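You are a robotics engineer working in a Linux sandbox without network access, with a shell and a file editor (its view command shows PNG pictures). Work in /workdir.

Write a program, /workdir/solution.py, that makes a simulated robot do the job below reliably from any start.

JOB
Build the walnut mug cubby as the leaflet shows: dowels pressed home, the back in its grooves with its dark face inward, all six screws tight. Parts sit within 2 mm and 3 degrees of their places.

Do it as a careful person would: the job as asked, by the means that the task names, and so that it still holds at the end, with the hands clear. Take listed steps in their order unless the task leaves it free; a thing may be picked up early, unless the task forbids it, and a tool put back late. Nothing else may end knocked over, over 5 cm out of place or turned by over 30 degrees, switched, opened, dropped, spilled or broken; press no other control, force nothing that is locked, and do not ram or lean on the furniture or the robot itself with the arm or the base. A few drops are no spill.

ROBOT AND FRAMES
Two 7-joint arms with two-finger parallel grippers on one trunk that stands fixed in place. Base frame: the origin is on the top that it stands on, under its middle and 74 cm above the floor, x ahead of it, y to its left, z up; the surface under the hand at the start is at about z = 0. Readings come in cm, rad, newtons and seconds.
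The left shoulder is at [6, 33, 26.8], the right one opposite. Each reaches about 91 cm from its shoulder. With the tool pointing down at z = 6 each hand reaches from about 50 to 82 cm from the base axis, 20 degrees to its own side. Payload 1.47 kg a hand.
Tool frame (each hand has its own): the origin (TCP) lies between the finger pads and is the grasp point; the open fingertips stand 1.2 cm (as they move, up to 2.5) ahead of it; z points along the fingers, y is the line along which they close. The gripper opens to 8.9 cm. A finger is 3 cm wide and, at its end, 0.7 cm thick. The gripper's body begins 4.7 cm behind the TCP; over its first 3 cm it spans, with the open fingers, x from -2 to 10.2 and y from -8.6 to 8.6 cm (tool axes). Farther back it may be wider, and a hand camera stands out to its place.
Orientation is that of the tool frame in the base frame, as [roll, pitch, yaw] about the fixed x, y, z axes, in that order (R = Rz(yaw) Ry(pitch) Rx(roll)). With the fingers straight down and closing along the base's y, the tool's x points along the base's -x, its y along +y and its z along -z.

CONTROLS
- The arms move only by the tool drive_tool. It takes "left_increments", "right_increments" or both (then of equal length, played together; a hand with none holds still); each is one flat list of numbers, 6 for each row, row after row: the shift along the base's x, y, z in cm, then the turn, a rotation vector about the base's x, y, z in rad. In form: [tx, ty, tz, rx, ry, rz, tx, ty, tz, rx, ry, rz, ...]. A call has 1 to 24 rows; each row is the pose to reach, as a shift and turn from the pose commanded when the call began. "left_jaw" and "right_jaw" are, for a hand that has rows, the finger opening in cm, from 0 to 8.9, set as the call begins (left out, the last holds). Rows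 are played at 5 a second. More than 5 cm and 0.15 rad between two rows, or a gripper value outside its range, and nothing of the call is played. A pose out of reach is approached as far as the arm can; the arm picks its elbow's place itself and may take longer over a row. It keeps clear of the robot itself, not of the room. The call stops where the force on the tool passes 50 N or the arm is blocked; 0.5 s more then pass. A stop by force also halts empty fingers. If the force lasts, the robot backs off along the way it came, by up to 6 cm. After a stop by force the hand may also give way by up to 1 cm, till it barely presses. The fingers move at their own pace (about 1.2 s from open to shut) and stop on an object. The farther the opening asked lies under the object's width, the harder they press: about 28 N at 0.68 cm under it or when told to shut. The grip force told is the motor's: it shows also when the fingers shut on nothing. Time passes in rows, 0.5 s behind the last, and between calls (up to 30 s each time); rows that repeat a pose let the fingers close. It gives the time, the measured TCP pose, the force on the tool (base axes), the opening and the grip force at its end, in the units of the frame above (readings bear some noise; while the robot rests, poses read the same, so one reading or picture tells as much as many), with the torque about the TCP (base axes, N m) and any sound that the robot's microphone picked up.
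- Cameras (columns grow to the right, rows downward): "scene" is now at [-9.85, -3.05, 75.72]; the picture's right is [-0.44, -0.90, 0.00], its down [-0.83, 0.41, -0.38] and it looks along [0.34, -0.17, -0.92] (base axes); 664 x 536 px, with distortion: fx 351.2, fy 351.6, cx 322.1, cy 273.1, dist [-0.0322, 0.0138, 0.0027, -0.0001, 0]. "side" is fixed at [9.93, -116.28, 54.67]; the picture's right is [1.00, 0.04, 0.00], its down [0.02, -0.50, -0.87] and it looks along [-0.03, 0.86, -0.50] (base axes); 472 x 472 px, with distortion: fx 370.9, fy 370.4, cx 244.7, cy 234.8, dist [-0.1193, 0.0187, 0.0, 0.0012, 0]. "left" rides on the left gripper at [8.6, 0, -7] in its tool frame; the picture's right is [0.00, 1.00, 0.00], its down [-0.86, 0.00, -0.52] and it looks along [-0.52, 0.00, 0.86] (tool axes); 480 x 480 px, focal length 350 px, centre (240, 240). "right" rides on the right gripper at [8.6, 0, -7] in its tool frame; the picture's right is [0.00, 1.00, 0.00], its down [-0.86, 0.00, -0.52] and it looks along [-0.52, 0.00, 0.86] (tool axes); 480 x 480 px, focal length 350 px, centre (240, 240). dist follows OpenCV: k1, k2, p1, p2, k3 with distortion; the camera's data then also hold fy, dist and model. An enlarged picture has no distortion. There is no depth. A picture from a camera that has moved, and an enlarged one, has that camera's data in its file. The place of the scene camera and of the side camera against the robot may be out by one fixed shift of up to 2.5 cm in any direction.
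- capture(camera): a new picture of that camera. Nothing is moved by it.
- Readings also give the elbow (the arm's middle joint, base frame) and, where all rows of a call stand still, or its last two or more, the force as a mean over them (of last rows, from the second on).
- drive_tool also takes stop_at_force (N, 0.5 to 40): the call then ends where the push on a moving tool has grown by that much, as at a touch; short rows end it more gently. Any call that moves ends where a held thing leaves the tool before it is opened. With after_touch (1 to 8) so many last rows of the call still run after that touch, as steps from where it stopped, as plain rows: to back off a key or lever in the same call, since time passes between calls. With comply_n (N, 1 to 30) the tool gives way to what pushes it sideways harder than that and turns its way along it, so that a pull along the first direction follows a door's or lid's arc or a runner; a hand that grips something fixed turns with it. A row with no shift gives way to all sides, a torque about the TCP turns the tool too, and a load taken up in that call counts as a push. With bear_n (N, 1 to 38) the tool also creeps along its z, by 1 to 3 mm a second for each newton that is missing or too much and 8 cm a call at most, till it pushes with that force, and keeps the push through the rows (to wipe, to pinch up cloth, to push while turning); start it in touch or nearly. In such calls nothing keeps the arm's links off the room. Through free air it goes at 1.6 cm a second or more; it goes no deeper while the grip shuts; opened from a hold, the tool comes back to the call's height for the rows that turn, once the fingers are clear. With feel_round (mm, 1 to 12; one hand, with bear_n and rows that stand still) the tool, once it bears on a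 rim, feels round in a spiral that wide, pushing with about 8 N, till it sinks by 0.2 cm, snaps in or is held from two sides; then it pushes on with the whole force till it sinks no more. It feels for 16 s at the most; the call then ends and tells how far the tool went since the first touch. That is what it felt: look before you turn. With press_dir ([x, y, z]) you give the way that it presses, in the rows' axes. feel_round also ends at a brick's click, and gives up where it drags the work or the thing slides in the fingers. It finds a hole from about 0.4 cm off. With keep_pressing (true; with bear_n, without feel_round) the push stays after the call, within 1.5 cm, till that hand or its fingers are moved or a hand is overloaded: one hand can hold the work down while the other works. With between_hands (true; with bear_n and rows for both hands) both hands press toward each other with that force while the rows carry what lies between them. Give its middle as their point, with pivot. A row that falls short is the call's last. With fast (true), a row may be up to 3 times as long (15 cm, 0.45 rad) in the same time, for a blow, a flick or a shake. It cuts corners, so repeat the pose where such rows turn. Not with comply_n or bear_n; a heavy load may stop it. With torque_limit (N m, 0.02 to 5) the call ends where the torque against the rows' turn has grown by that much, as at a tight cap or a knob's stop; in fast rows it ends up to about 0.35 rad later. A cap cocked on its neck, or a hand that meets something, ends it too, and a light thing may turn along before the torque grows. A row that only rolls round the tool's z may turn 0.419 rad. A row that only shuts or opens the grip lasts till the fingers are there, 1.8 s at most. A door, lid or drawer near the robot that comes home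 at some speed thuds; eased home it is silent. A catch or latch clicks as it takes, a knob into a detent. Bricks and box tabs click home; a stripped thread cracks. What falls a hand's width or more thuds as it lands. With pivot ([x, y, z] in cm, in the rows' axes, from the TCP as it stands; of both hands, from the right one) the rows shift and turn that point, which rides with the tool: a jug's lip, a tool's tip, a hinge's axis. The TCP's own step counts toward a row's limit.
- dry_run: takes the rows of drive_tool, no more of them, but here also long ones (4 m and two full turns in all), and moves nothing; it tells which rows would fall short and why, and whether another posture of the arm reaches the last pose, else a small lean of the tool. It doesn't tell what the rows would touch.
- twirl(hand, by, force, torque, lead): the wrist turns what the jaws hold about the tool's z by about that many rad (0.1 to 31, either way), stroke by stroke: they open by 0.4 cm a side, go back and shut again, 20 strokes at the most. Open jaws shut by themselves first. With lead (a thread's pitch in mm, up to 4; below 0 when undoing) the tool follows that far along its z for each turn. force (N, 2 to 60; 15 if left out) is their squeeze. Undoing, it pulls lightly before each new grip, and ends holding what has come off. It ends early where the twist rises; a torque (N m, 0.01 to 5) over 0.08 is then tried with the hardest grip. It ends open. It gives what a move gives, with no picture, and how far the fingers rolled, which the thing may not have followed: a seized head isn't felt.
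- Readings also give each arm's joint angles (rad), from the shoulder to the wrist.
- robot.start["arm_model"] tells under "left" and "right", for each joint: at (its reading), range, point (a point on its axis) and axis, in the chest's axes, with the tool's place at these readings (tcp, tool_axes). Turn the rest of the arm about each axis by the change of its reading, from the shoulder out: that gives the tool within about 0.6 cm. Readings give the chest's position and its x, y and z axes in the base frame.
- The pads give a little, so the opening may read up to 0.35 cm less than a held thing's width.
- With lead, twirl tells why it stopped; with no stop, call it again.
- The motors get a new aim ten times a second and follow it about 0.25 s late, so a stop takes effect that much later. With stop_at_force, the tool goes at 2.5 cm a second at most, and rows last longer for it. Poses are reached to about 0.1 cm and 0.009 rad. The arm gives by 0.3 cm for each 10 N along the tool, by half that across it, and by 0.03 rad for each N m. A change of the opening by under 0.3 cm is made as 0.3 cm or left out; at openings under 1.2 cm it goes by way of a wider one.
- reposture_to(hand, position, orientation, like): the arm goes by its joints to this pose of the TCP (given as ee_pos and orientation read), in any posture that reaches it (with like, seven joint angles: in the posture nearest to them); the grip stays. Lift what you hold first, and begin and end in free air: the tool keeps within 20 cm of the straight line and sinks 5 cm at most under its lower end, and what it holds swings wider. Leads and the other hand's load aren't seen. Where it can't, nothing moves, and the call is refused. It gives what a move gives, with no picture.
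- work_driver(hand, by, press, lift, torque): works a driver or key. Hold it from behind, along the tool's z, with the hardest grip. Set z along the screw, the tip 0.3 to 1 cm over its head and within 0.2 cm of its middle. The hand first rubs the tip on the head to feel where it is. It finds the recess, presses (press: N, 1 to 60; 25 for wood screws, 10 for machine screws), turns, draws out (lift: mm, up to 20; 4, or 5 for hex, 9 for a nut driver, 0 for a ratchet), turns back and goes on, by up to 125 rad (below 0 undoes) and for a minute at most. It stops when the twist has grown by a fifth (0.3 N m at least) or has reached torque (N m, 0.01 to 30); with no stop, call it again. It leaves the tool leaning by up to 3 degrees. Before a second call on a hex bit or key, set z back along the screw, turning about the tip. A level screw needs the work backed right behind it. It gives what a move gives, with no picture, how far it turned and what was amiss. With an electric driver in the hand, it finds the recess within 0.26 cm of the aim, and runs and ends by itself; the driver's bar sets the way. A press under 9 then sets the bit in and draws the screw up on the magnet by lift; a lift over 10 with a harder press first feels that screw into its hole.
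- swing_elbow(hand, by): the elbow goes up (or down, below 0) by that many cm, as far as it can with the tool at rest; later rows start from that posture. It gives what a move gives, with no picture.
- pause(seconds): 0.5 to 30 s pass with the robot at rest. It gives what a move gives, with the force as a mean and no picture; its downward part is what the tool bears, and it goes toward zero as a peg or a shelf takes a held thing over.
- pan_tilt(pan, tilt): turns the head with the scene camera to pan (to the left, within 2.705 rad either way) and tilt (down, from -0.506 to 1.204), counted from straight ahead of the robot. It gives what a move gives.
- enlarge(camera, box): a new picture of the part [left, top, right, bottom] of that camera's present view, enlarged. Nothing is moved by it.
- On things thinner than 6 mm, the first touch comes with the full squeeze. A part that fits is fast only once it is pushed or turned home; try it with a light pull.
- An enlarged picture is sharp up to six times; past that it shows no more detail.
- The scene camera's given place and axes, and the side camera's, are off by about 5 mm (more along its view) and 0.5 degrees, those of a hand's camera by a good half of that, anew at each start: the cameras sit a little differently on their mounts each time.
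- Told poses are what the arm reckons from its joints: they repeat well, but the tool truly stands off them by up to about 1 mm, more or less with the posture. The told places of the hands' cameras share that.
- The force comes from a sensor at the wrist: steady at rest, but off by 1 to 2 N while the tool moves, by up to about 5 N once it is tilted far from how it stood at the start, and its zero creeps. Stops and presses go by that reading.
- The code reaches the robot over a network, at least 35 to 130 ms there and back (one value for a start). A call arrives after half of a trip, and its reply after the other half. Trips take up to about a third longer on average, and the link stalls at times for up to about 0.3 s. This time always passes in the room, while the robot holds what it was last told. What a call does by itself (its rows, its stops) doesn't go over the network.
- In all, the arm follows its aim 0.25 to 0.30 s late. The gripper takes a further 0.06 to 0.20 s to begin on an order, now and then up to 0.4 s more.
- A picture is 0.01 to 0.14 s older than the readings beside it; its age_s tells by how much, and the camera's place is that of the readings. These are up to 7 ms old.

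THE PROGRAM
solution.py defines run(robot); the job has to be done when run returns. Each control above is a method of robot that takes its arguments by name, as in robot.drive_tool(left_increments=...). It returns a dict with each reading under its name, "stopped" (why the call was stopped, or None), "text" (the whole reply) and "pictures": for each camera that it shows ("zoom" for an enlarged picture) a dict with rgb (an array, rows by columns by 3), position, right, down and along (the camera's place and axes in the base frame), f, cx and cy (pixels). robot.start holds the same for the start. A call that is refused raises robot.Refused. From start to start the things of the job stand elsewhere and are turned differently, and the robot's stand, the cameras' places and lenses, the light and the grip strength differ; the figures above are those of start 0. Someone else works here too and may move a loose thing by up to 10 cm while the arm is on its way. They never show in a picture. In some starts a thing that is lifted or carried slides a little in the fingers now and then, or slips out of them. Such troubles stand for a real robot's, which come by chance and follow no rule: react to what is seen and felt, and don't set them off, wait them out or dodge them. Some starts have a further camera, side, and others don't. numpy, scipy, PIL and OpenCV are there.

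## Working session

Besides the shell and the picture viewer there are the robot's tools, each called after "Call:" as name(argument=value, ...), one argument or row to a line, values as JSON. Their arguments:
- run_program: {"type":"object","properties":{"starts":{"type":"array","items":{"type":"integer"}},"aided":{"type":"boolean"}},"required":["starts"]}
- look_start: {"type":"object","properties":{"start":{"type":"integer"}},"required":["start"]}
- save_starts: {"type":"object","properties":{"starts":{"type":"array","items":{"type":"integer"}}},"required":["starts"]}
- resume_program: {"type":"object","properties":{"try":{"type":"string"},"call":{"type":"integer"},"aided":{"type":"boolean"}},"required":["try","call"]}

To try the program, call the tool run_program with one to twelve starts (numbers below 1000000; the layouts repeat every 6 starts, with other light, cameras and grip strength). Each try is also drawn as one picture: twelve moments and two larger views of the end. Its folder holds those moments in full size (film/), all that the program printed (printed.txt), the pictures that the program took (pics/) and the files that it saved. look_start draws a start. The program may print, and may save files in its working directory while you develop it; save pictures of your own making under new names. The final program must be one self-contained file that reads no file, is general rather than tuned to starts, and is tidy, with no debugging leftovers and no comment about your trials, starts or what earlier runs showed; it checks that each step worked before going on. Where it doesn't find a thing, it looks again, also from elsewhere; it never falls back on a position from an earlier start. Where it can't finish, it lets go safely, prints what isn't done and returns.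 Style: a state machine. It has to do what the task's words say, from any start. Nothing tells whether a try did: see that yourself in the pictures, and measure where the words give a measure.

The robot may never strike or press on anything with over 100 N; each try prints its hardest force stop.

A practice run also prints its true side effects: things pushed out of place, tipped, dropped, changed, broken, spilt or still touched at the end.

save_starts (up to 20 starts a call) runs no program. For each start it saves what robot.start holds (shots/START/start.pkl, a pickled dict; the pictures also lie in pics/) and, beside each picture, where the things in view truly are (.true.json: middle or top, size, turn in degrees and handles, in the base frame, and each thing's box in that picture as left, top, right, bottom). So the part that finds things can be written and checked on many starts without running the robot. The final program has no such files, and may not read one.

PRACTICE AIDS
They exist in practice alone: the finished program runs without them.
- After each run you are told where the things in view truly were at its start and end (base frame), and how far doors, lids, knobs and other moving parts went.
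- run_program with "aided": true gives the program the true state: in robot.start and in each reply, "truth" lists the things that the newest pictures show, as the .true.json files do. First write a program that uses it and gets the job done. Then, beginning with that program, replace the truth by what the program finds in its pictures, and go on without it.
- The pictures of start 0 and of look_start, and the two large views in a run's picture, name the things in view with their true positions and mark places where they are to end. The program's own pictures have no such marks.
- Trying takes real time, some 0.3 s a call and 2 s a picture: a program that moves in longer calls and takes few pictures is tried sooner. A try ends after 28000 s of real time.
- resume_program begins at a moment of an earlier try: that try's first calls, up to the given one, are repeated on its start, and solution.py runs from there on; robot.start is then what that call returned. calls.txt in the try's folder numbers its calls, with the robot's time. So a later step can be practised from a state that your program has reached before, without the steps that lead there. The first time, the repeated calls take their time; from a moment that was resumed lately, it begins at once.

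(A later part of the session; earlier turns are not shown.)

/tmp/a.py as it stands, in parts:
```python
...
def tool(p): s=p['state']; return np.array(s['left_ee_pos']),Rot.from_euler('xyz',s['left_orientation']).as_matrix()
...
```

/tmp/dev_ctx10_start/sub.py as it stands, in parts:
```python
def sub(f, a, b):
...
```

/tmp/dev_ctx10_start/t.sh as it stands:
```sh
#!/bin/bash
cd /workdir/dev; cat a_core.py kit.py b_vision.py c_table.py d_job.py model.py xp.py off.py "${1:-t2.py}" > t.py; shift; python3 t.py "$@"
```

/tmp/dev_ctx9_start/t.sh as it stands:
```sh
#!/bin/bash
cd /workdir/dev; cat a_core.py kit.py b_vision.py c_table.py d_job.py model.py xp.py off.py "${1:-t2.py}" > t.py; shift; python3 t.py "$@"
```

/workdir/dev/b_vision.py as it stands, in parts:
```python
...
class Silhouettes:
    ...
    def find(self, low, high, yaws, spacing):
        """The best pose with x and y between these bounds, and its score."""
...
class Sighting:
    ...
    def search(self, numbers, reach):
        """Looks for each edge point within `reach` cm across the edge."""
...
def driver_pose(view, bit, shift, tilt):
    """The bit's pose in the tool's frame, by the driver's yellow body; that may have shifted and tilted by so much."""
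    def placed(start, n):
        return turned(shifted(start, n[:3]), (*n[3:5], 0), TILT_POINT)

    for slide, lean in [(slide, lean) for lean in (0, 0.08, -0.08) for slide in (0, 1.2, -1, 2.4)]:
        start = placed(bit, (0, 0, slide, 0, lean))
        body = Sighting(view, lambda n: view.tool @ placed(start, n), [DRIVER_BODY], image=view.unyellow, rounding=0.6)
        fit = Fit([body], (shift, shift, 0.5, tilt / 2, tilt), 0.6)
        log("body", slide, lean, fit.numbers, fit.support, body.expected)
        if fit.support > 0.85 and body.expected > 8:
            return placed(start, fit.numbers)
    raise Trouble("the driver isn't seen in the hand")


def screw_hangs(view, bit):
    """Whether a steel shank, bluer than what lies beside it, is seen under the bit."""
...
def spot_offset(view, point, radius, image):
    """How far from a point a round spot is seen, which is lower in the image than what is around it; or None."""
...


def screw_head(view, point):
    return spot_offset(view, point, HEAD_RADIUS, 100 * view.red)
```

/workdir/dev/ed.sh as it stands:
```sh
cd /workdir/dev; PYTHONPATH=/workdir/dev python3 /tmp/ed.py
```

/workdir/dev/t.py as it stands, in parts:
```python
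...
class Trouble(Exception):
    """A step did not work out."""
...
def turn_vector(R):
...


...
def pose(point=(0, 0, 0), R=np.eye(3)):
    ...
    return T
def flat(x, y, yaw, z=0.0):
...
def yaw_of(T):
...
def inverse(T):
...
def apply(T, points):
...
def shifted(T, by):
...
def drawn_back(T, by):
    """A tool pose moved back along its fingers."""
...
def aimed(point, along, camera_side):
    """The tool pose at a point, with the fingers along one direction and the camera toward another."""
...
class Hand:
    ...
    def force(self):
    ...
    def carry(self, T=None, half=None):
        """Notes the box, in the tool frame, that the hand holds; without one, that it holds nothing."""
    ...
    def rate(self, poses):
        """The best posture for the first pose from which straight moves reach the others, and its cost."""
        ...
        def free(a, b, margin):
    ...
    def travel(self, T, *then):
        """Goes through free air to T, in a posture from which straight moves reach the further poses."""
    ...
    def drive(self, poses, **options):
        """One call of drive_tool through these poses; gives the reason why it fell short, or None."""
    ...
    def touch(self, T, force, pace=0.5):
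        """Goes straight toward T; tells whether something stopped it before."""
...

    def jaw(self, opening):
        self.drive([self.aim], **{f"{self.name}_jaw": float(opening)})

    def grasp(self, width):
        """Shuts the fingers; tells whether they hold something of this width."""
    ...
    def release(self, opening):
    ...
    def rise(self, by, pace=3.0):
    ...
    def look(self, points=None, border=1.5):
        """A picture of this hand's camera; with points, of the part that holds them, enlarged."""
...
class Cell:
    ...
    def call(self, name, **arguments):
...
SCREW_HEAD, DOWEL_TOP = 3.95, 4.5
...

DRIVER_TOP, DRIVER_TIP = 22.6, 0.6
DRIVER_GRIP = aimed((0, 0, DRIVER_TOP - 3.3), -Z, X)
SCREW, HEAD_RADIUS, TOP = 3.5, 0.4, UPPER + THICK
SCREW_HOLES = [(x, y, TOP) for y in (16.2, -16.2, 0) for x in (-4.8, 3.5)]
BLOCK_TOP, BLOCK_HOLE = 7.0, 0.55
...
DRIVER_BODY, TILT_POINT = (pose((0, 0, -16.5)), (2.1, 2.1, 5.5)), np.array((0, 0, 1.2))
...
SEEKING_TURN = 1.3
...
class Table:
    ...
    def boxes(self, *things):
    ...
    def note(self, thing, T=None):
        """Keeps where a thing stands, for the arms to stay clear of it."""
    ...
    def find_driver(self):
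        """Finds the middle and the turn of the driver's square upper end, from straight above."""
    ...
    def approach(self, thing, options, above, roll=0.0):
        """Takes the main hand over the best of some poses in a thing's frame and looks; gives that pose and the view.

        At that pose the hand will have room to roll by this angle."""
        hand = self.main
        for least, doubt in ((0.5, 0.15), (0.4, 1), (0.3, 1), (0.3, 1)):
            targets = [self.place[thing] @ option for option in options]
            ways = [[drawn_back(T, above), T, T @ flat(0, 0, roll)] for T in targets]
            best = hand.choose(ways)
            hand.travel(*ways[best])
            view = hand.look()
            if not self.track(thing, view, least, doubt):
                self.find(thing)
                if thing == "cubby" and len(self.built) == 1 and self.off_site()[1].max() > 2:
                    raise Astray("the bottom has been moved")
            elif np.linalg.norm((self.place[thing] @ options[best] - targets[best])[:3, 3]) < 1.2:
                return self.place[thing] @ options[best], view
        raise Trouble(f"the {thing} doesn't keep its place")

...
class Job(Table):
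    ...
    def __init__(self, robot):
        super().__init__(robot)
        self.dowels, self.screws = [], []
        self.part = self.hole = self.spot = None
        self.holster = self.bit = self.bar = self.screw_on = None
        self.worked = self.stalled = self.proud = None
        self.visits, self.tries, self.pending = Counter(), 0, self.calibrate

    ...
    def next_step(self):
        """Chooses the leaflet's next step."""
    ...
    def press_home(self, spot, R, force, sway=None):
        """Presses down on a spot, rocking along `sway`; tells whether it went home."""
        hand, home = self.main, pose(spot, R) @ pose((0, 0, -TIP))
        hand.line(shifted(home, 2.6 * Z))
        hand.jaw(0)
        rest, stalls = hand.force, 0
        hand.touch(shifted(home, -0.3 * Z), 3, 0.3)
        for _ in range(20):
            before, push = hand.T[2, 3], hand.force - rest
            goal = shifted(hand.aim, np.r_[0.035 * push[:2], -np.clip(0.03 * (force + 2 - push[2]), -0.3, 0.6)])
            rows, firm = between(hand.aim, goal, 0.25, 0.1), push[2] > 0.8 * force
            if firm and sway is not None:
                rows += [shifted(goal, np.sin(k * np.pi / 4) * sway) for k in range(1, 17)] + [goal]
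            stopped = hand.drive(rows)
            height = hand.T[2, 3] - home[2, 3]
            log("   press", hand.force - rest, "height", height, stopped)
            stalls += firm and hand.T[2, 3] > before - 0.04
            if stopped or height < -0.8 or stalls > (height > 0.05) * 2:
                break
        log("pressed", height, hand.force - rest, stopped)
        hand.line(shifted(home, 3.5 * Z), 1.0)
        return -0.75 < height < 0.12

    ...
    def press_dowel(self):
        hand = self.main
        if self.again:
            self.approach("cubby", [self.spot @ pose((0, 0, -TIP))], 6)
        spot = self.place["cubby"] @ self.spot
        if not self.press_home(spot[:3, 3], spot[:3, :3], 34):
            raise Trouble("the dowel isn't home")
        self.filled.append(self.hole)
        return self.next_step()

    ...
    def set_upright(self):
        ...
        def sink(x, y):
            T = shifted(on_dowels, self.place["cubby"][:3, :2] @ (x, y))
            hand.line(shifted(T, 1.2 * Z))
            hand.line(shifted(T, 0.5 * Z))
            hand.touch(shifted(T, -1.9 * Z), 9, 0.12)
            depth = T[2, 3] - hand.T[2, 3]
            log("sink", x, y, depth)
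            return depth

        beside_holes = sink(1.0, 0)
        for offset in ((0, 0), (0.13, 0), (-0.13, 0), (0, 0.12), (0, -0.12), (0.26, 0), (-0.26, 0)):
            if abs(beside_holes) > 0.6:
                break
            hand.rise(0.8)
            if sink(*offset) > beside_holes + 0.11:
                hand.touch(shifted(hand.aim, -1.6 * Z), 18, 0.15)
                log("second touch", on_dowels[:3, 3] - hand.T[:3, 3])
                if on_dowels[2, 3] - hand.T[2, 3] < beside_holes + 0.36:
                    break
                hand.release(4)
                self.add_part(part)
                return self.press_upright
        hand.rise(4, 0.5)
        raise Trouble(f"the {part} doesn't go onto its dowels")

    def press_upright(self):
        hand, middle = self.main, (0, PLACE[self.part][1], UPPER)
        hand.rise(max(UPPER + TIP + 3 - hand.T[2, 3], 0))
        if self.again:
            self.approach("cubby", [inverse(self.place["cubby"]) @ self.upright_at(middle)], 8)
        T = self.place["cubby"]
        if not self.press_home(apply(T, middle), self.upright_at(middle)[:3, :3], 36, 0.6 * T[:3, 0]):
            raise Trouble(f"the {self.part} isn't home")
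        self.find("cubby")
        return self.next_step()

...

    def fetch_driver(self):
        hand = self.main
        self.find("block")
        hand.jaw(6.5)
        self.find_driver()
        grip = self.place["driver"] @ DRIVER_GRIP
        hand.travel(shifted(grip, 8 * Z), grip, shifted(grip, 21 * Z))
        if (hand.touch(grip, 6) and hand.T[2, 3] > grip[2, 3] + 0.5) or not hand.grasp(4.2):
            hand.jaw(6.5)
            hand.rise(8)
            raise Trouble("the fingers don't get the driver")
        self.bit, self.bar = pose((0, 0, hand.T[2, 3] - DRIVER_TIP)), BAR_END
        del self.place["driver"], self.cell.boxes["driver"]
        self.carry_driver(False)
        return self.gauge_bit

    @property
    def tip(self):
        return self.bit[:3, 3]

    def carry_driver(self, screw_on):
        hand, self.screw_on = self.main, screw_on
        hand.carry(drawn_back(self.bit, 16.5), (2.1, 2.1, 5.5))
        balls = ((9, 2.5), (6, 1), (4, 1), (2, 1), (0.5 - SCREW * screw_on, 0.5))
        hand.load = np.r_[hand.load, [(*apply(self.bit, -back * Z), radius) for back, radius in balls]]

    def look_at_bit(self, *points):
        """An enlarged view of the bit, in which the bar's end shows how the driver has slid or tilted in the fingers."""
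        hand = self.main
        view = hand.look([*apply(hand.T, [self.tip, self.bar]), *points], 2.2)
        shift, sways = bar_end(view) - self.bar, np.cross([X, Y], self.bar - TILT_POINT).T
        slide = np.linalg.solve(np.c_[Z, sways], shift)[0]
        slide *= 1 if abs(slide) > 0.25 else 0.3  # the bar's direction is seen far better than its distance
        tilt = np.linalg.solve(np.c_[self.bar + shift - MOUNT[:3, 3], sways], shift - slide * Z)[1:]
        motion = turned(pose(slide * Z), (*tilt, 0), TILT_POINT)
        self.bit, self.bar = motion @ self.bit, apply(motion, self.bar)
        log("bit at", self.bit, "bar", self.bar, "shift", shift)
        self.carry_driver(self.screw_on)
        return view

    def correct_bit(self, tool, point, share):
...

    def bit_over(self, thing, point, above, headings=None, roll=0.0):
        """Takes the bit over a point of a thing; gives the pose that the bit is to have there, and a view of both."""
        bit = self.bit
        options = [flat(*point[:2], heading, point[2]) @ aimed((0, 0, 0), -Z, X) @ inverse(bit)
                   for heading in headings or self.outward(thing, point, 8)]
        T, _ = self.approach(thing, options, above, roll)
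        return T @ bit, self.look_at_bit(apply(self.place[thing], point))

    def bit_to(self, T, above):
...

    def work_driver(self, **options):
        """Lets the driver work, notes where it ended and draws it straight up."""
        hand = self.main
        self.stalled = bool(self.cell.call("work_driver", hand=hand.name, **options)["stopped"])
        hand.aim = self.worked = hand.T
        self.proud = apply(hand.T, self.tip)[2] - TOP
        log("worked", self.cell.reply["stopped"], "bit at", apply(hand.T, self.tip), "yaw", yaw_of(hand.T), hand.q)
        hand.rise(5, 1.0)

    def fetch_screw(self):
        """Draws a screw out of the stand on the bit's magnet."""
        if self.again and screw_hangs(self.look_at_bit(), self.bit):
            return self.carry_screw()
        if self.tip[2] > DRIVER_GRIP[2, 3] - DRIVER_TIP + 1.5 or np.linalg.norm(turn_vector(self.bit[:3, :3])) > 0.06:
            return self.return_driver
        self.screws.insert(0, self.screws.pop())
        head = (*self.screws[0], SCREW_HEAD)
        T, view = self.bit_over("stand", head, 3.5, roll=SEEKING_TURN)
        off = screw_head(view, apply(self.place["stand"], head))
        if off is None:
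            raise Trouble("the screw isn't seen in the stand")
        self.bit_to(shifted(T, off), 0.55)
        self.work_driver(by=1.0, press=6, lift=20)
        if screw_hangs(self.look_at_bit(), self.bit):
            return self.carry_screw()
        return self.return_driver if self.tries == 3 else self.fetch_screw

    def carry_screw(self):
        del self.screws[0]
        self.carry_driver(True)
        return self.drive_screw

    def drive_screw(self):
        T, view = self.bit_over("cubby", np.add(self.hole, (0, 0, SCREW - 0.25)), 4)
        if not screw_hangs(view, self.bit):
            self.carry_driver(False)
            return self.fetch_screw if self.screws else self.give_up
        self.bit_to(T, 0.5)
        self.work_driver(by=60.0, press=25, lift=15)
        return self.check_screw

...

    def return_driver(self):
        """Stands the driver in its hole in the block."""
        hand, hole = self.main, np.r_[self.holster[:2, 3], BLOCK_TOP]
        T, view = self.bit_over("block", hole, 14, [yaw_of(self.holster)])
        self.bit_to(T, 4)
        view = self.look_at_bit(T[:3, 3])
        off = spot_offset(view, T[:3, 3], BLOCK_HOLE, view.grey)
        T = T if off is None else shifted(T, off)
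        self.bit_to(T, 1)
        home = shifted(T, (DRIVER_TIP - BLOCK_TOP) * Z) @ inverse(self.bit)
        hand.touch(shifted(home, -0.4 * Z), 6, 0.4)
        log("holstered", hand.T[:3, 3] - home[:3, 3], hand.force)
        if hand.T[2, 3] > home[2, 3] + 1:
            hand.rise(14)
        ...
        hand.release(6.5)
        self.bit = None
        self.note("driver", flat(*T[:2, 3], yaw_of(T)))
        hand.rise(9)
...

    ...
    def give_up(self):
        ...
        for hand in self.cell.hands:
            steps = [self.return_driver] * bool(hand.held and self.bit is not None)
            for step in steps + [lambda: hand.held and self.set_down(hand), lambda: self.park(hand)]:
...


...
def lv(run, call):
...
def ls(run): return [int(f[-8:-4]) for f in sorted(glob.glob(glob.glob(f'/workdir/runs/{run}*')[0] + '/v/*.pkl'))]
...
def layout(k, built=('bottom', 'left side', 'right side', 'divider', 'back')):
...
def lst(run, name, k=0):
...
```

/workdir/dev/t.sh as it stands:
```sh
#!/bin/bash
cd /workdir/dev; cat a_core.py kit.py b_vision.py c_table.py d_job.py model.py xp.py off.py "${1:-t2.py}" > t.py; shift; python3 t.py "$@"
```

```bash
cd /workdir/dev; cat > t2.py <<'E'
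import re
for run in ['065_start%d'%k for k in (19,20,21,22,23,25,26)]+['062_start16','063_start18','057_start14','061_start15']:
  bit=None; out=[]; txt=open(glob.glob(f'/workdir/runs/{run}/log.txt')[0]).read(); g=0; offs=[]
  for c in ls(run):
    v,j=lv(run,c)
    if not hasattr(j,'bit') or j.bit is None or not j.main.held: bit=None; continue
    if v.f<400: continue
    first=bit is None
    log=lambda *a: None
    try: bit=driver_pose(v,pose((0,0,18.7)),.3,1e-4) if first else driver_pose(v,bit,1e-3,.03)
    except Trouble: out.append('%d LOST'%c); continue
    if first:
        Tg=lst(run,'gauge_bit',g).main.T; g+=1
        hole=np.r_[apply(v.tool,bit[:3,3])[:2],BLOCK_TOP]; off=spot_offset(v,hole,BLOCK_HOLE,v.grey)
        if off is None: out.append('no hole'); off=np.zeros(3)
        o=off@v.tool[:3,:3]; o2=((hole+off-apply(Tg,bit[:3,3]))*(1,1,0))@Tg[:3,:3]
        out.append('first %s hole %s at grasp %s lean %s'%(bit[:3,3].round(2),o[:2].round(2),o2[:2].round(2),Tg[:2,2].round(3)))
    if j.worked is not None and j.worked[2,3]>35 and re.search(r'\[%d \d+\] bit off'%c,txt) and not first:
        head=apply(j.place['cubby'],j.hole); off=screw_head(v,head); w=apply(j.worked,bit[:3,3])
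        out.append('%s'%(((head+off-w)@j.worked[:3,:3])[:2].round(2)))
  print(run,*out,sep='; ')
E
./t.sh t2.py
```

```text
065_start19; first [-0.   -0.02 18.7 ] hole [ 0.14 -0.04] at grasp [ 0.07 -0.13] lean [ 0.001 -0.004]; [-0.03 -0.05]; [ 0.   -0.06]; [-0.07  0.04]; [-0.07 -0.  ]; [-0.  0.]; [ 0.   -0.01]
065_start20; first [-0.04 -0.02 18.63] hole [ 0.11 -0.04] at grasp [ 0.1  -0.13] lean [ 0.002 -0.006]; [ 0.16 -0.07]; [ 0.14 -0.08]; [ 0.18 -0.03]; [ 0.   -0.06]; [ 0.14 -0.08]; 955 LOST; 957 LOST; [ 0.08 -0.05]
065_start21; first [-0.11  0.02 18.62] hole [0.07 0.05] at grasp [ 0.2  -0.09] lean [-0.002 -0.001]; [0.29 0.06]; [ 0.18 -0.03]; [ 0.12 -0.03]; [ 0.18 -0.02]; [ 0.09 -0.07]; [ 0.15 -0.04]
065_start22; first [ 0.03 -0.03 18.73] hole [0.21 0.04] at grasp [0.17 0.01] lean [-0.002  0.002]; [-0.03  0.02]; [-0.05 -0.  ]; [-0.02  0.01]; [-0.12 -0.03]; [-0.1   0.01]; [-0.29 -0.04]
065_start23; no hole; first [ 0.06  0.01 18.66] hole [0. 0.] at grasp [ 0.08 -0.  ] lean [-0.002  0.004]; [0.27 0.1 ]; [0.21 0.05]; [0.   0.17]; [0.3  0.04]; [0.18 0.02]; [0.16 0.04]
065_start25; first [-0.01  0.06 18.71] hole [0.21 0.14] at grasp [ 0.21 -0.03] lean [-0.003 -0.003]; [0.21 0.12]; [0.16 0.11]; [0.2  0.17]; [0.08 0.22]; [0.13 0.18]
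065_start26; first [ 0.01 -0.04 18.65] hole [0.09 0.06] at grasp [ 0.02 -0.08] lean [ 0.005 -0.005]; [ 0.08 -0.06]; [ 0.09 -0.04]; [ 0.   -0.01]; [0.07 0.02]; no hole; first [ 0.17  0.01 18.63] hole [0. 0.] at grasp [-0.06  0.02] lean [ 0.    -0.002]; [0.37 0.16]; [0.25 0.16]
062_start16
063_start18
057_start14
061_start15
```

```bash
cd /workdir/dev; cat > t2.py <<'E'
import re
for run in ['065_start%d'%k for k in (19,20,21,22,23,25,26)]:
  bit=None; out=[]; txt=open(glob.glob(f'/workdir/runs/{run}/log.txt')[0]).read(); g=0; seen=None
  for c in ls(run):
    v,j=lv(run,c)
    if not hasattr(j,'bit') or j.bit is None or not j.main.held: bit=None; continue
    if v.f<400: continue
    first=bit is None
    log=lambda *a: None
    try: bit=driver_pose(v,pose((0,0,18.7)),.3,1e-4) if first else driver_pose(v,bit,1e-3,.03)
    except Trouble: out.append('%d LOST'%c); continue
    if first: out.append('first'); continue
    if seen is not None and j.worked is not None and j.worked[2,3]<30:
        w=apply(j.worked,bit[:3,3]); out.append('P%s%s'%(((seen-w)*(1,1,0)@j.worked[:3,:3])[:2].round(2),'' if screw_hangs(v,bit) else 'FAIL')); seen=None
    elif j.screws and np.linalg.norm(apply(v.tool,bit[:3,3])-apply(j.place['stand'],(*j.screws[0],SCREW_HEAD+3.5)))<1.2:
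        head=apply(j.place['stand'],(*j.screws[0],SCREW_HEAD)); off=screw_head(v,head); seen=None if off is None else head+off
    if j.worked is not None and j.worked[2,3]>35 and re.search(r'\[%d \d+\] bit off'%c,txt) and not first:
        head=apply(j.place['cubby'],j.hole); off=screw_head(v,head); w=apply(j.worked,bit[:3,3])
        out.append('D%s'%(((head+off-w)@j.worked[:3,:3])[:2].round(2)))
  print(run,*out,sep=' ')
E
./t.sh t2.py | sed 's/  */ /g; s/\[ /[/g'; grep -E 'worked|STATE (fetch_screw|return)|shank|bit at \(' ../runs/065_start20/log.txt | sed -n '38,60p' | cut -c1-140
```

```text
065_start19 first P[0.18 0.01]FAIL P[0.02 -0.06] D[-0.03 -0.05] P[-0.08 -0.08] D[0. -0.06] P[0.03 -0.1 ] D[-0.07 0.04] P[0.02 0.19] D[-0.07 -0. ] P[0.1 -0.14] D[-0. 0.] P[0.11 -0.15] D[0. -0.01]
065_start20 first P[0.23 -0.05] D[0.16 -0.07] P[0.04 -0.11] D[0.14 -0.08] P[0.12 -0.08] D[0.18 -0.03] P[0.09 -0.01] D[0. -0.06] P[0.2 -0.19] D[0.14 -0.08] 955 LOST 957 LOST P[-0.43 -0. ] D[0.08 -0.05]
065_start21 first P[0.11 0.08] D[0.29 0.06] P[0.02 0.13] D[0.18 -0.03] P[0.13 0.04] D[0.12 -0.03] P[0.09 0.03] D[0.18 -0.02] P[0.15 0.06] D[0.09 -0.07] P[-0.01 -0.03] D[0.15 -0.04]
065_start22 first P[0.18 -0.07] D[-0.03 0.02] P[-0.15 -0.05] D[-0.05 -0. ] P[-0.01 -0.02] D[-0.02 0.01] P[0.06 -0.03] D[-0.12 -0.03] P[-0.08 -0. ] D[-0.1 0.01] P[-0.11 -0.07] D[-0.29 -0.04]
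065_start23 first P[0.01 0.23] D[0.27 0.1 ] P[0.18 0.01] D[0.21 0.05] P[0.17 0.1 ] D[0. 0.17] P[0.16 0.09] D[0.3 0.04] P[0.2 0.1] D[0.18 0.02] P[0.2 0.02] D[0.16 0.04]
065_start25 first P[0.17 0.31] D[0.21 0.12] P[0.06 0.15] D[0.16 0.11] P[0.08 0.28] D[0.2 0.17] P[0.14 0.17] D[0.08 0.22] P[0.13 0.2 ] D[0.13 0.18] P[0.18 0.16]
065_start26 first P[0.13 0.14] D[0.08 -0.06] P[0.04 -0.01] D[0.09 -0.04] P[0.12 -0.01] D[0. -0.01] P[0.24 -0.25] D[0.07 0.02] P[-0.24 -0.14]FAIL first P[0.18 0.71] D[0.37 0.16] P[0.39 0.22] D[0.25 0.16]
[912 1821] bit at (-0.10 0.01 19.21 | 0.01 -1.15 -0.00) bar [2.023 0.    9.255] shift [-0.021 -0.002  0.051]
[912 1821] shank 0.112
[914 1853] worked the driver has come to a stand: the screw is home, or wants a harder push bit at [33.684  8.37  21.512] yaw -0.647 [ 0.681
[917 1856] bit at (-0.26 0.00 19.21 | 0.04 -1.66 -0.00) bar [ 1.951 -0.004  9.267] shift [-0.066 -0.004 -0.002]
[917 1856] shank -0.0112
[917 1856] STATE fetch_screw top [-4.8  0.  21.5] real 1339
[923 1865] bit at (-0.31 0.00 19.19 | 0.02 -1.58 -0.00) bar [ 1.962 -0.001  9.248] shift [ 0.029  0.003 -0.062]
[925 1908] worked None bit at [ 14.234 -17.858   5.686] yaw 2.62 [ 0.934  0.145  0.482  1.826 -0.031  1.185 -2.234]
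[928 1911] bit at (-0.31 0.01 19.15 | 0.01 -1.57 -0.00) bar [1.964 0.001 9.213] shift [ 0.038  0.002 -0.125]
[928 1911] shank 0.348
[935 1924] bit at (-0.27 0.02 19.13 | -0.03 -1.45 -0.00) bar [1.981 0.006 9.18 ] shift [ 0.048  0.005 -0.107]
[935 1924] shank 0.153
[937 1954] worked the driver has come to a stand: the screw is home, or wants a harder push bit at [23.449 23.605 21.502] yaw -0.649 [ 0.377
[940 1956] bit at (-0.30 0.02 19.11 | -0.03 -1.53 -0.00) bar [1.97  0.006 9.165] shift [ 0.008 -0.    -0.061]
[940 1956] shank -0.0223
[940 1956] STATE fetch_screw top [ 3.5  0.  21.5] real 1427
[948 1970] bit at (-0.71 -0.02 19.80 | 0.03 -2.63 -0.00) bar [ 1.803 -0.002  9.91 ] shift [-0.154 -0.008  0.747]
[952 2077] worked nothing hangs on the bit bit at [ 16.129 -20.179   6.782] yaw 0.637 [ 1.311  0.271  0.115  1.585 -0.082  1.326  2.08 ]
[955 2080] bit at (-0.61 -0.03 19.74 | 0.03 -2.31 -0.00) bar [ 1.85  -0.004  9.835] shift [ 0.116 -0.001 -0.243]
[955 2080] shank 0.00263
[955 2080] STATE fetch_screw top [ 3.5  0.  21.5] real 1507
[957 2081] bit at (-0.56 -0.03 19.69 | 0.04 -2.16 -0.00) bar [ 1.873 -0.004  9.778] shift [ 0.076 -0.    -0.189]
[957 2081] shank 0.00573
```

```bash
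cd /workdir/dev; cat > /tmp/ed.py <<'E'
from sub import sub
sub('b_vision.py','image=view.unyellow, rounding=0.6','image=view.unyellow, rounding=0.7')
sub('b_vision.py','''def screw_head(view, point):
    return spot_offset(view, point, HEAD_RADIUS, 100 * view.red)''','''def screw_head(view, point):
    return spot_offset(view, point, HEAD_RADIUS, 100 * view.red)


def head_height(view, hole):
    """How far over the mouth of a hole a screw's head is seen; or None."""
    offsets = {height: screw_head(view, hole + height * Z) for height in np.arange(8) * 0.3}
    seen = [height for height, off in offsets.items() if off is not None]
    return min(seen, key=lambda height: np.linalg.norm(offsets[height]), default=None)''')
sub('kit.py','''DRIVER_TOP, DRIVER_TIP = 22.6, 0.6
DRIVER_GRIP = aimed((0, 0, DRIVER_TOP - 3.3), -Z, X)
''','''DRIVER_TOP, DRIVER_TIP, DRIVER_HOLD = 22.6, 0.6, 3.3
''')
s=open('d_job.py').read()
a=s.index('    def fetch_driver(self):'); b=s.index('    def bit_over(self')
s=s[:a]+'''    def fetch_driver(self):
        """Takes the driver from above, along the way it leans in its hole."""
        hand = self.main
        self.find("block")
        hand.jaw(6.5)
        self.find_driver()
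        T = self.place["driver"]
        if self.holster is None:
            self.holster = inverse(self.place["block"]) @ T
        top, foot = apply(T, DRIVER_TOP * Z), apply(self.place["block"] @ self.holster, BLOCK_TOP / 2 * Z)
        grip = aimed(top, foot - top, T[:3, 0]) @ pose(DRIVER_HOLD * Z)
        hand.travel(drawn_back(grip, 8), grip, shifted(grip, 21 * Z))
        if (hand.touch(grip, 6) and hand.T[2, 3] > grip[2, 3] + 0.5) or not hand.grasp(4.2):
            hand.jaw(6.5)
            hand.rise(8)
            raise Trouble("the fingers don't get the driver")
        self.driver = pose((hand.T[2, 3] - DRIVER_TIP) * Z)
        del self.place["driver"], self.cell.boxes["driver"]
        self.carry_driver(False)
        return self.lift_driver

    def lift_driver(self):
        hand = self.main
        hand.rise(max(12 - apply(hand.T, self.tip)[2], 0), 1.0)
        hand.rise(9 - 7 * self.again)
        self.gauge_driver(0.2, 0.002)
        return self.next_step()

    @property
    def bit(self):
        """The pose of the driver's bit in the tool's frame."""
        return shifted(self.driver, self.bit_error)

    @property
    def tip(self):
        return self.bit[:3, 3]

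    def carry_driver(self, screw_on):
        hand, self.screw_on = self.main, screw_on
        hand.carry(self.driver @ DRIVER_BODY[0], DRIVER_BODY[1])
        balls = ((9, 2.5), (6, 1), (4, 1), (2, 1), (0.5 - SCREW * screw_on, 0.5))
        hand.load = np.r_[hand.load, [(*apply(self.bit, -back * Z), radius) for back, radius in balls]]

    def gauge_driver(self, shift=0.001, tilt=0.03):
        """Sees how the driver has slid or tilted in the fingers."""
        view = self.main.look(apply(self.main.T @ self.driver, [(2.1, -2.1, -12.5), (2.1, 2.1, -12.5)]))
        self.driver = driver_pose(view, self.driver, shift, tilt)
        log("bit at", self.bit)
        self.carry_driver(self.screw_on)

    def look_at_bit(self, *points):
        self.gauge_driver()
        return self.main.look([*apply(self.main.T @ self.bit, [-5 * Z, 0 * Z]), *points], 2.2)

'''+s[b:]
a=s.index('    def work_driver(self'); b=s.index('    def return_driver(self')
s=s[:a]+'''    def work_driver(self, **options):
        """Lets the driver work, notes where it ended and draws it straight up."""
        hand = self.main
        self.stalled = bool(self.cell.call("work_driver", hand=hand.name, **options)["stopped"])
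        hand.aim = self.worked = hand.T
        log("worked", self.cell.reply["stopped"], "bit at", apply(hand.T, self.tip), "yaw", yaw_of(hand.T), hand.q)
        hand.rise(5, 1.0)

    def fetch_screw(self):
        """Draws a screw out of the stand on the bit's magnet."""
        if self.again and screw_hangs(self.look_at_bit(), self.bit):
            return self.carry_screw()
        slide = self.tip[2] + DRIVER_HOLD + DRIVER_TIP - DRIVER_TOP
        if slide > 1.5 or np.linalg.norm(turn_vector(self.bit[:3, :3])) > 0.045:
            return self.return_driver
        self.screws.insert(0, self.screws.pop())
        head = (*self.screws[0], SCREW_HEAD)
        T, view = self.bit_over("stand", head, 3.5, roll=SEEKING_TURN)
        off = screw_head(view, apply(self.place["stand"], head))
        if off is None:
            raise Trouble("the screw isn't seen in the stand")
        self.bit_to(shifted(T, off), 0.55)
        self.work_driver(by=1.0, press=6, lift=20)
        if screw_hangs(self.look_at_bit(), self.bit):
            return self.carry_screw()
        return self.return_driver if self.tries == 3 else self.fetch_screw

    def carry_screw(self):
        del self.screws[0]
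        self.carry_driver(True)
        return self.drive_screw

    def drive_screw(self):
        T, view = self.bit_over("cubby", np.add(self.hole, (0, 0, SCREW - 0.25)), 4)
        if not screw_hangs(view, self.bit):
            return self.screw_dropped()
        self.bit_to(T, 0.5)
        self.work_driver(by=60.0, press=25, lift=15)
        return self.check_screw

    def screw_dropped(self):
        print("A screw has dropped off the bit.")
        self.carry_driver(False)
        return self.fetch_screw if self.screws else self.give_up

    def check_screw(self):
        """A screw is tight when the driver came to a stand with it and its head lies flush in the top."""
        hole = apply(self.place["cubby"], self.hole)
        view = self.look_at_bit(hole)
        if screw_hangs(view, self.bit):
            return self.drive_screw
        self.carry_driver(False)
        ended, height = apply(self.worked, self.tip), head_height(view, hole)
        log("head", height, "ended", ended[2] - TOP)
        if self.stalled and ended[2] < TOP + 0.35 and height is not None and height < 0.4:
            off = screw_head(view, hole)
            if off is not None:
                log("bit off", (hole + off - ended) * (1, 1, 0) @ self.worked[:3, :3])
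                self.bit_error += 0.6 * np.clip(hole + off - ended, -0.3, 0.3) * (1, 1, 0) @ self.worked[:3, :3]
            self.filled.append(self.hole)
            return self.next_step()
        T, view = self.bit_over("cubby", self.hole, 5)
        height = head_height(view, T[:3, 3])
        if height is None:
            return self.screw_dropped()
        self.bit_to(T, height + 0.6)
        self.work_driver(by=60.0, press=30, lift=4)
        return self.check_screw

'''+s[b:]
open('d_job.py','w').write(s)
sub('d_job.py','''        self.holster = self.bit = self.bar = self.screw_on = None
        self.worked = self.stalled = self.proud = None
''','''        self.holster = self.driver = self.screw_on = self.worked = self.stalled = None
        self.bit_error = np.zeros(3)
''')
sub('d_job.py','''        self.bit = None
        self.note("driver"''','''        self.driver = None
        self.note("driver"''')
sub('d_job.py','hand.held and self.bit is not None','hand.held and self.driver is not None')
# ---- uprights
sub('d_job.py','''            hand.rise(0.8)
            if sink(*offset) > beside_holes + 0.11:
                hand.touch(shifted(hand.aim, -1.6 * Z), 18, 0.15)
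                log("second touch", on_dowels[:3, 3] - hand.T[:3, 3])
                if on_dowels[2, 3] - hand.T[2, 3] < beside_holes + 0.36:
                    break
                hand.release(4)
''','''            hand.rise(0.8)
            deep = sink(*offset) > beside_holes + 0.11
            stuck = self.sticks(hanging)
            hand.touch(shifted(hand.aim, -1.6 * Z), 16, 0.12)
            log("second touch", on_dowels[:3, 3] - hand.T[:3, 3])
            deep = deep and on_dowels[2, 3] - hand.T[2, 3] > beside_holes + 0.36
            stuck = self.sticks(hanging)
            if deep or stuck:
                hand.touch(shifted(hand.aim, -1.6 * Z), 16, 0.12)
                log("third touch", on_dowels[:3, 3] - hand.T[:3, 3])
                hand.release(4)
''')
sub('d_job.py','''        beside_holes = sink(1.0, 0)
''','''        hanging = hand.weigh()
        beside_holes = sink(1.0, 0)
        self.sticks(hanging)
''')
sub('d_job.py','''    def press_upright(self):''','''    def sticks(self, hanging):
        """Whether a light pull finds more than the force with which the board hung free."""
        hand = self.main
        hand.drive([shifted(hand.aim, 0.3 * Z)])
        pull = hanging - hand.weigh()
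        log("pull", pull, hand.T[2, 3] - hand.aim[2, 3])
        return pull > 1.3

    def press_upright(self):''')
sub('a_core.py','''    def jaw(self, opening):''','''    def weigh(self):
        """The upward force on the tool at rest."""
        self.cell.call("pause", seconds=1.0)
        return self.force[2]

    def jaw(self, opening):''')
# ---- pressing
sub('d_job.py','-np.clip(0.03 * (force + 2 - push[2]), -0.3, 0.6)','-np.clip(0.025 * (force + 2 - push[2]), -0.3, 0.6)')
sub('d_job.py','self.press_home(spot[:3, 3], spot[:3, :3], 34)','self.press_home(spot[:3, 3], spot[:3, :3], 34 if self.again else 27)')
# ---- room
sub('c_table.py','''            ways = [[drawn_back(T, above), T, T @ flat(0, 0, roll)] for T in targets]
''','''            ways = [[drawn_back(T, above), T] + [T @ flat(0, 0, roll, z) for z in (0, -7) if roll] for T in targets]
''')
E
./ed.sh; grep -n 'DRIVER_GRIP\|self.bar\|proud\|correct_bit\|gauge_bit\|BAR_' *.py | grep -v '^t.py\|^t2.py'; cat > t2.py <<'E'
j=layout(2); h=j.far
for away,z in (((-12,41),47),((-14,52),40),((-15,56),36),((-22,50),38),((-10,58),34)):
    a=np.array((away[0],away[1]*h.side,0)); q,c=h.rate([aimed(h.base+a+z*Z,-Z,a)]); print(away,z,q,c)
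E
./t.sh t2.py; cat dry.py | head -120
```

```text
dry.py:86:def bar_end(v): return BAR_END
dry.py:91:    h=s.main; z=5.7 if by<2 else TOP-.1; h.line(shifted(h.aim,(z-apply(h.T,s.tip)[2])*Z)); s.worked=h.T; s.stalled=True; s.proud=-.1
(-12, 41) 47 [-1.855 -0.059  0.     1.4    0.     1.8   -0.   ] 0.0
(-14, 52) 40 [-1.834  0.272  0.     1.201  0.     1.669 -0.   ] 0.06827915728359296
(-15, 56) 36 [-1.832  0.408  0.     1.124  0.     1.61  -0.   ] 0.09568231274448585
(-22, 50) 38 [-1.985  0.279  0.     1.25   0.     1.613 -0.   ] 0.0805867721954002
(-10, 58) 34 [-1.741  0.428  0.     1.153  0.     1.561 -0.   ] 0.10865043617749426
# kinematic dry run of the whole job: ./t.sh dry.py LAYOUT [dx dy dyaw]
K=int(sys.argv[1]); DX,DY,DA=[float(a) for a in sys.argv[2:5]] or (0,0,0)
VERB=os.environ.get('V')
START={0:None}
truth=[t for f in glob.glob(f'/workdir/shots/{K}/pics/*.true.json') for t in __import__('json').load(open(f))['things']]
class Kin(Fake):
    pass
Hand.look=_look; Job.enter=_enter; Job.__init__=_init
j=JOB[0]=Job(Fake(K)); c=j.cell; c.reply=dict(c.reply); c.reply['stopped']=None
STATE=['']; WORST={}
def note_gap(h,q):
    if SWEEP[0]:
        g=h.clearance([q])[0]
        if g<WORST.get(STATE[0],(9,))[0]: WORST[STATE[0]]=(round(g,1),h.name)
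SWEEP=[False]; NREP=[0]; ROWS=[0]
def call(name,**a):
    c.reply['stopped']=None; CALLS[0]+=1
    if name=='reposture_to':
        h=next(h for h in c.hands if h.name==a['hand']); put(h,q=np.array(a['like'])); NREP[0]+=1
    if name=='drive_tool':
        h=next(h for h in c.hands if h.name+'_increments' in a); aim=h.aim; q=h.q
        if h.name+'_jaw' in a: c.reply[h.name+'_opening']=a[h.name+'_jaw']
        for r in np.reshape(a[h.name+'_increments'],(-1,6)):
            Q,ok=h.arm.solve(moved(aim,r),[q],6); q=Q[0]; note_gap(h,q); ROWS[0]+=1
            if not ok[0]: c.reply['stopped']='out of reach'; print('   !! out of reach',STATE[0],h.name,q.round(2)); break
        put(h,q=q); h.aim=aim
    return c.reply
c.call=call
def sweep(s,goal):
    SWEEP[0]=True
    try: return _sw(s,goal)
    finally: SWEEP[0]=False
Hand.sweep=sweep
class V:
    def sees(s,p): return np.ones(len(p),bool)
    def __init__(s,h): s.tool=h.T; s.T=s.told=h.T@MOUNT; s.picture=None; s.grey=None
Hand.look=lambda s,*a,**k: V(s)
Hand.view=lambda s,p: None
def table_colour(v): return np.ones(3)
def grasp(s,w): c.reply[s.name+'_opening']=w; return True
Hand.grasp=grasp
_touch=Hand.touch; SINK=[0]
def touch(s,T,force,pace=.5):
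    if STATE[0]=='set_upright' and force==9:
        SINK[0]+=1; T=shifted(T,(1.9 if SINK[0]%2 else 1.7)*Z)
    _touch(s,T,force,pace); return STATE[0]=='square_up'
Hand.touch=touch
L=LAY[K]; B0={0:(20,-30,0)}
def search(s,thing,views,near=None,within=0):
    if thing in L: x,y,a=L[thing]; s.note(thing,flat(x,y,rad(a)))
    if thing=='driver': s.note('driver',flat(L['block'][0],L['block'][1]-4.2,0))
    if thing=='cubby':
        t=next(t for t in truth if 'bottom' in t['name']); s.note('cubby',flat(*t['centre'][:2],rad(t['yaw']+90)))
    return True
Table.search=search
SQ=[0]
def track(s,thing,view,*a):
    if STATE[0]=='square_up':
        SQ[0]+=1; site=s.building_site()
        if SQ[0]==2: s.note('cubby',site@flat(0,0,0.15))
        if SQ[0]==3: s.note('cubby',site@flat(0,0,-0.15))
        if SQ[0]>=4: s.note('cubby',site)
    return True
Table.track=track
def calibrate(s):
    hand,T=s.main,s.place['cubby']@flat(DX,DY,rad(DA)); s.note('cubby',T); print('cubby',fmt(T))
    for eye, up in (((0, 0, 36), X), ((13, 0, 30), X), ((3, 17, 30), Y), ((3, -17, 30), -Y)):
        hand.travel(viewpoint(apply(T, eye), apply(T, (0, 0, THICK)), up))
    s.find('stand'); s.screws=[PINS[k] for k in (0,1,5,6,7,11)]; s.dowels=[p for p in PINS if p not in s.screws]
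    return s.next_step()
Job.calibrate=calibrate; j.pending=j.calibrate
def press_home(s,spot,R,force,sway=None):
    hand,home=s.main,pose(spot,R)@pose((0,0,-TIP)); hand.line(shifted(home,2.6*Z)); hand.jaw(0); hand.line(shifted(home,-.9*Z)); hand.line(shifted(home,3.5*Z)); return True
Job.press_home=press_home
def dowel_slide(*a): return 0
Table.locate_in_rack=lambda s,part,view: s.place['rack']@in_rack(part)
Table.measure_held=lambda s,*a: None
Table.measure_over=lambda s,h,*a: inverse(s.place['cubby'])@h.T@h.held[0]
LT=[0]
def laid(s):
    for eyes in ([((22, 10, 45), X)], [((0, 25, 48), Y), ((4, 25, 48), X)]): s.watch(s.main,(0,0,15),eyes)
    LT[0]+=1; return {1:(.3,.3,0),2:(-.3,-.3,0)}.get(LT[0],(0,0,0))
Table.measure_laid_top=laid
def fd(s): T=s.place['driver']; s.main.travel(viewpoint(T[:3, 3] + 50 * Z, T[:3, 3], X))
Table.find_driver=fd
def bar_end(v): return BAR_END
def spot_offset(*a): return np.zeros(3)
def screw_head(*a): return np.zeros(3)
def screw_hangs(*a): return STATE[0]!='check_screw'
def work(s,by,**k):
    h=s.main; z=5.7 if by<2 else TOP-.1; h.line(shifted(h.aim,(z-apply(h.T,s.tip)[2])*Z)); s.worked=h.T; s.stalled=True; s.proud=-.1
    if by<2:
        gaps=h.clearance(h.q-np.outer([0,.6,1.14],np.eye(7)[6]),True); print('   pick',s.screws[0],h.q.round(2),gaps.round(1)); h.line(h.aim@flat(0,0,1.14))
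    h.rise(5)
Job.work_driver=work
if not VERB: log=lambda *a: a[0] in('sweep','TROUBLE') and print('  ',*[fmt(v) for v in a])
if os.environ.get('HOOK'): exec(open(os.environ['HOOK']).read())
state=j.survey; t0=time.time()
while state:
    state=j.enter(state); STATE[0]=state.__name__; t=time.time()
    if VERB: print(STATE[0],j.part)
    try: nxt=state()
    except Trouble as e: print('  ',j.part,j.hole,end=' '); nxt=j.recover(state,e)
    if time.time()-t>12: print('   slow',STATE[0],j.part,round(time.time()-t))
    state=nxt
print('layout',K,'calls',CALLS[0],'rows',ROWS[0],'repostures',NREP[0],'cpu',round(time.time()-t0),{k:v for k,v in WORST.items() if v[0]<1.0})
```

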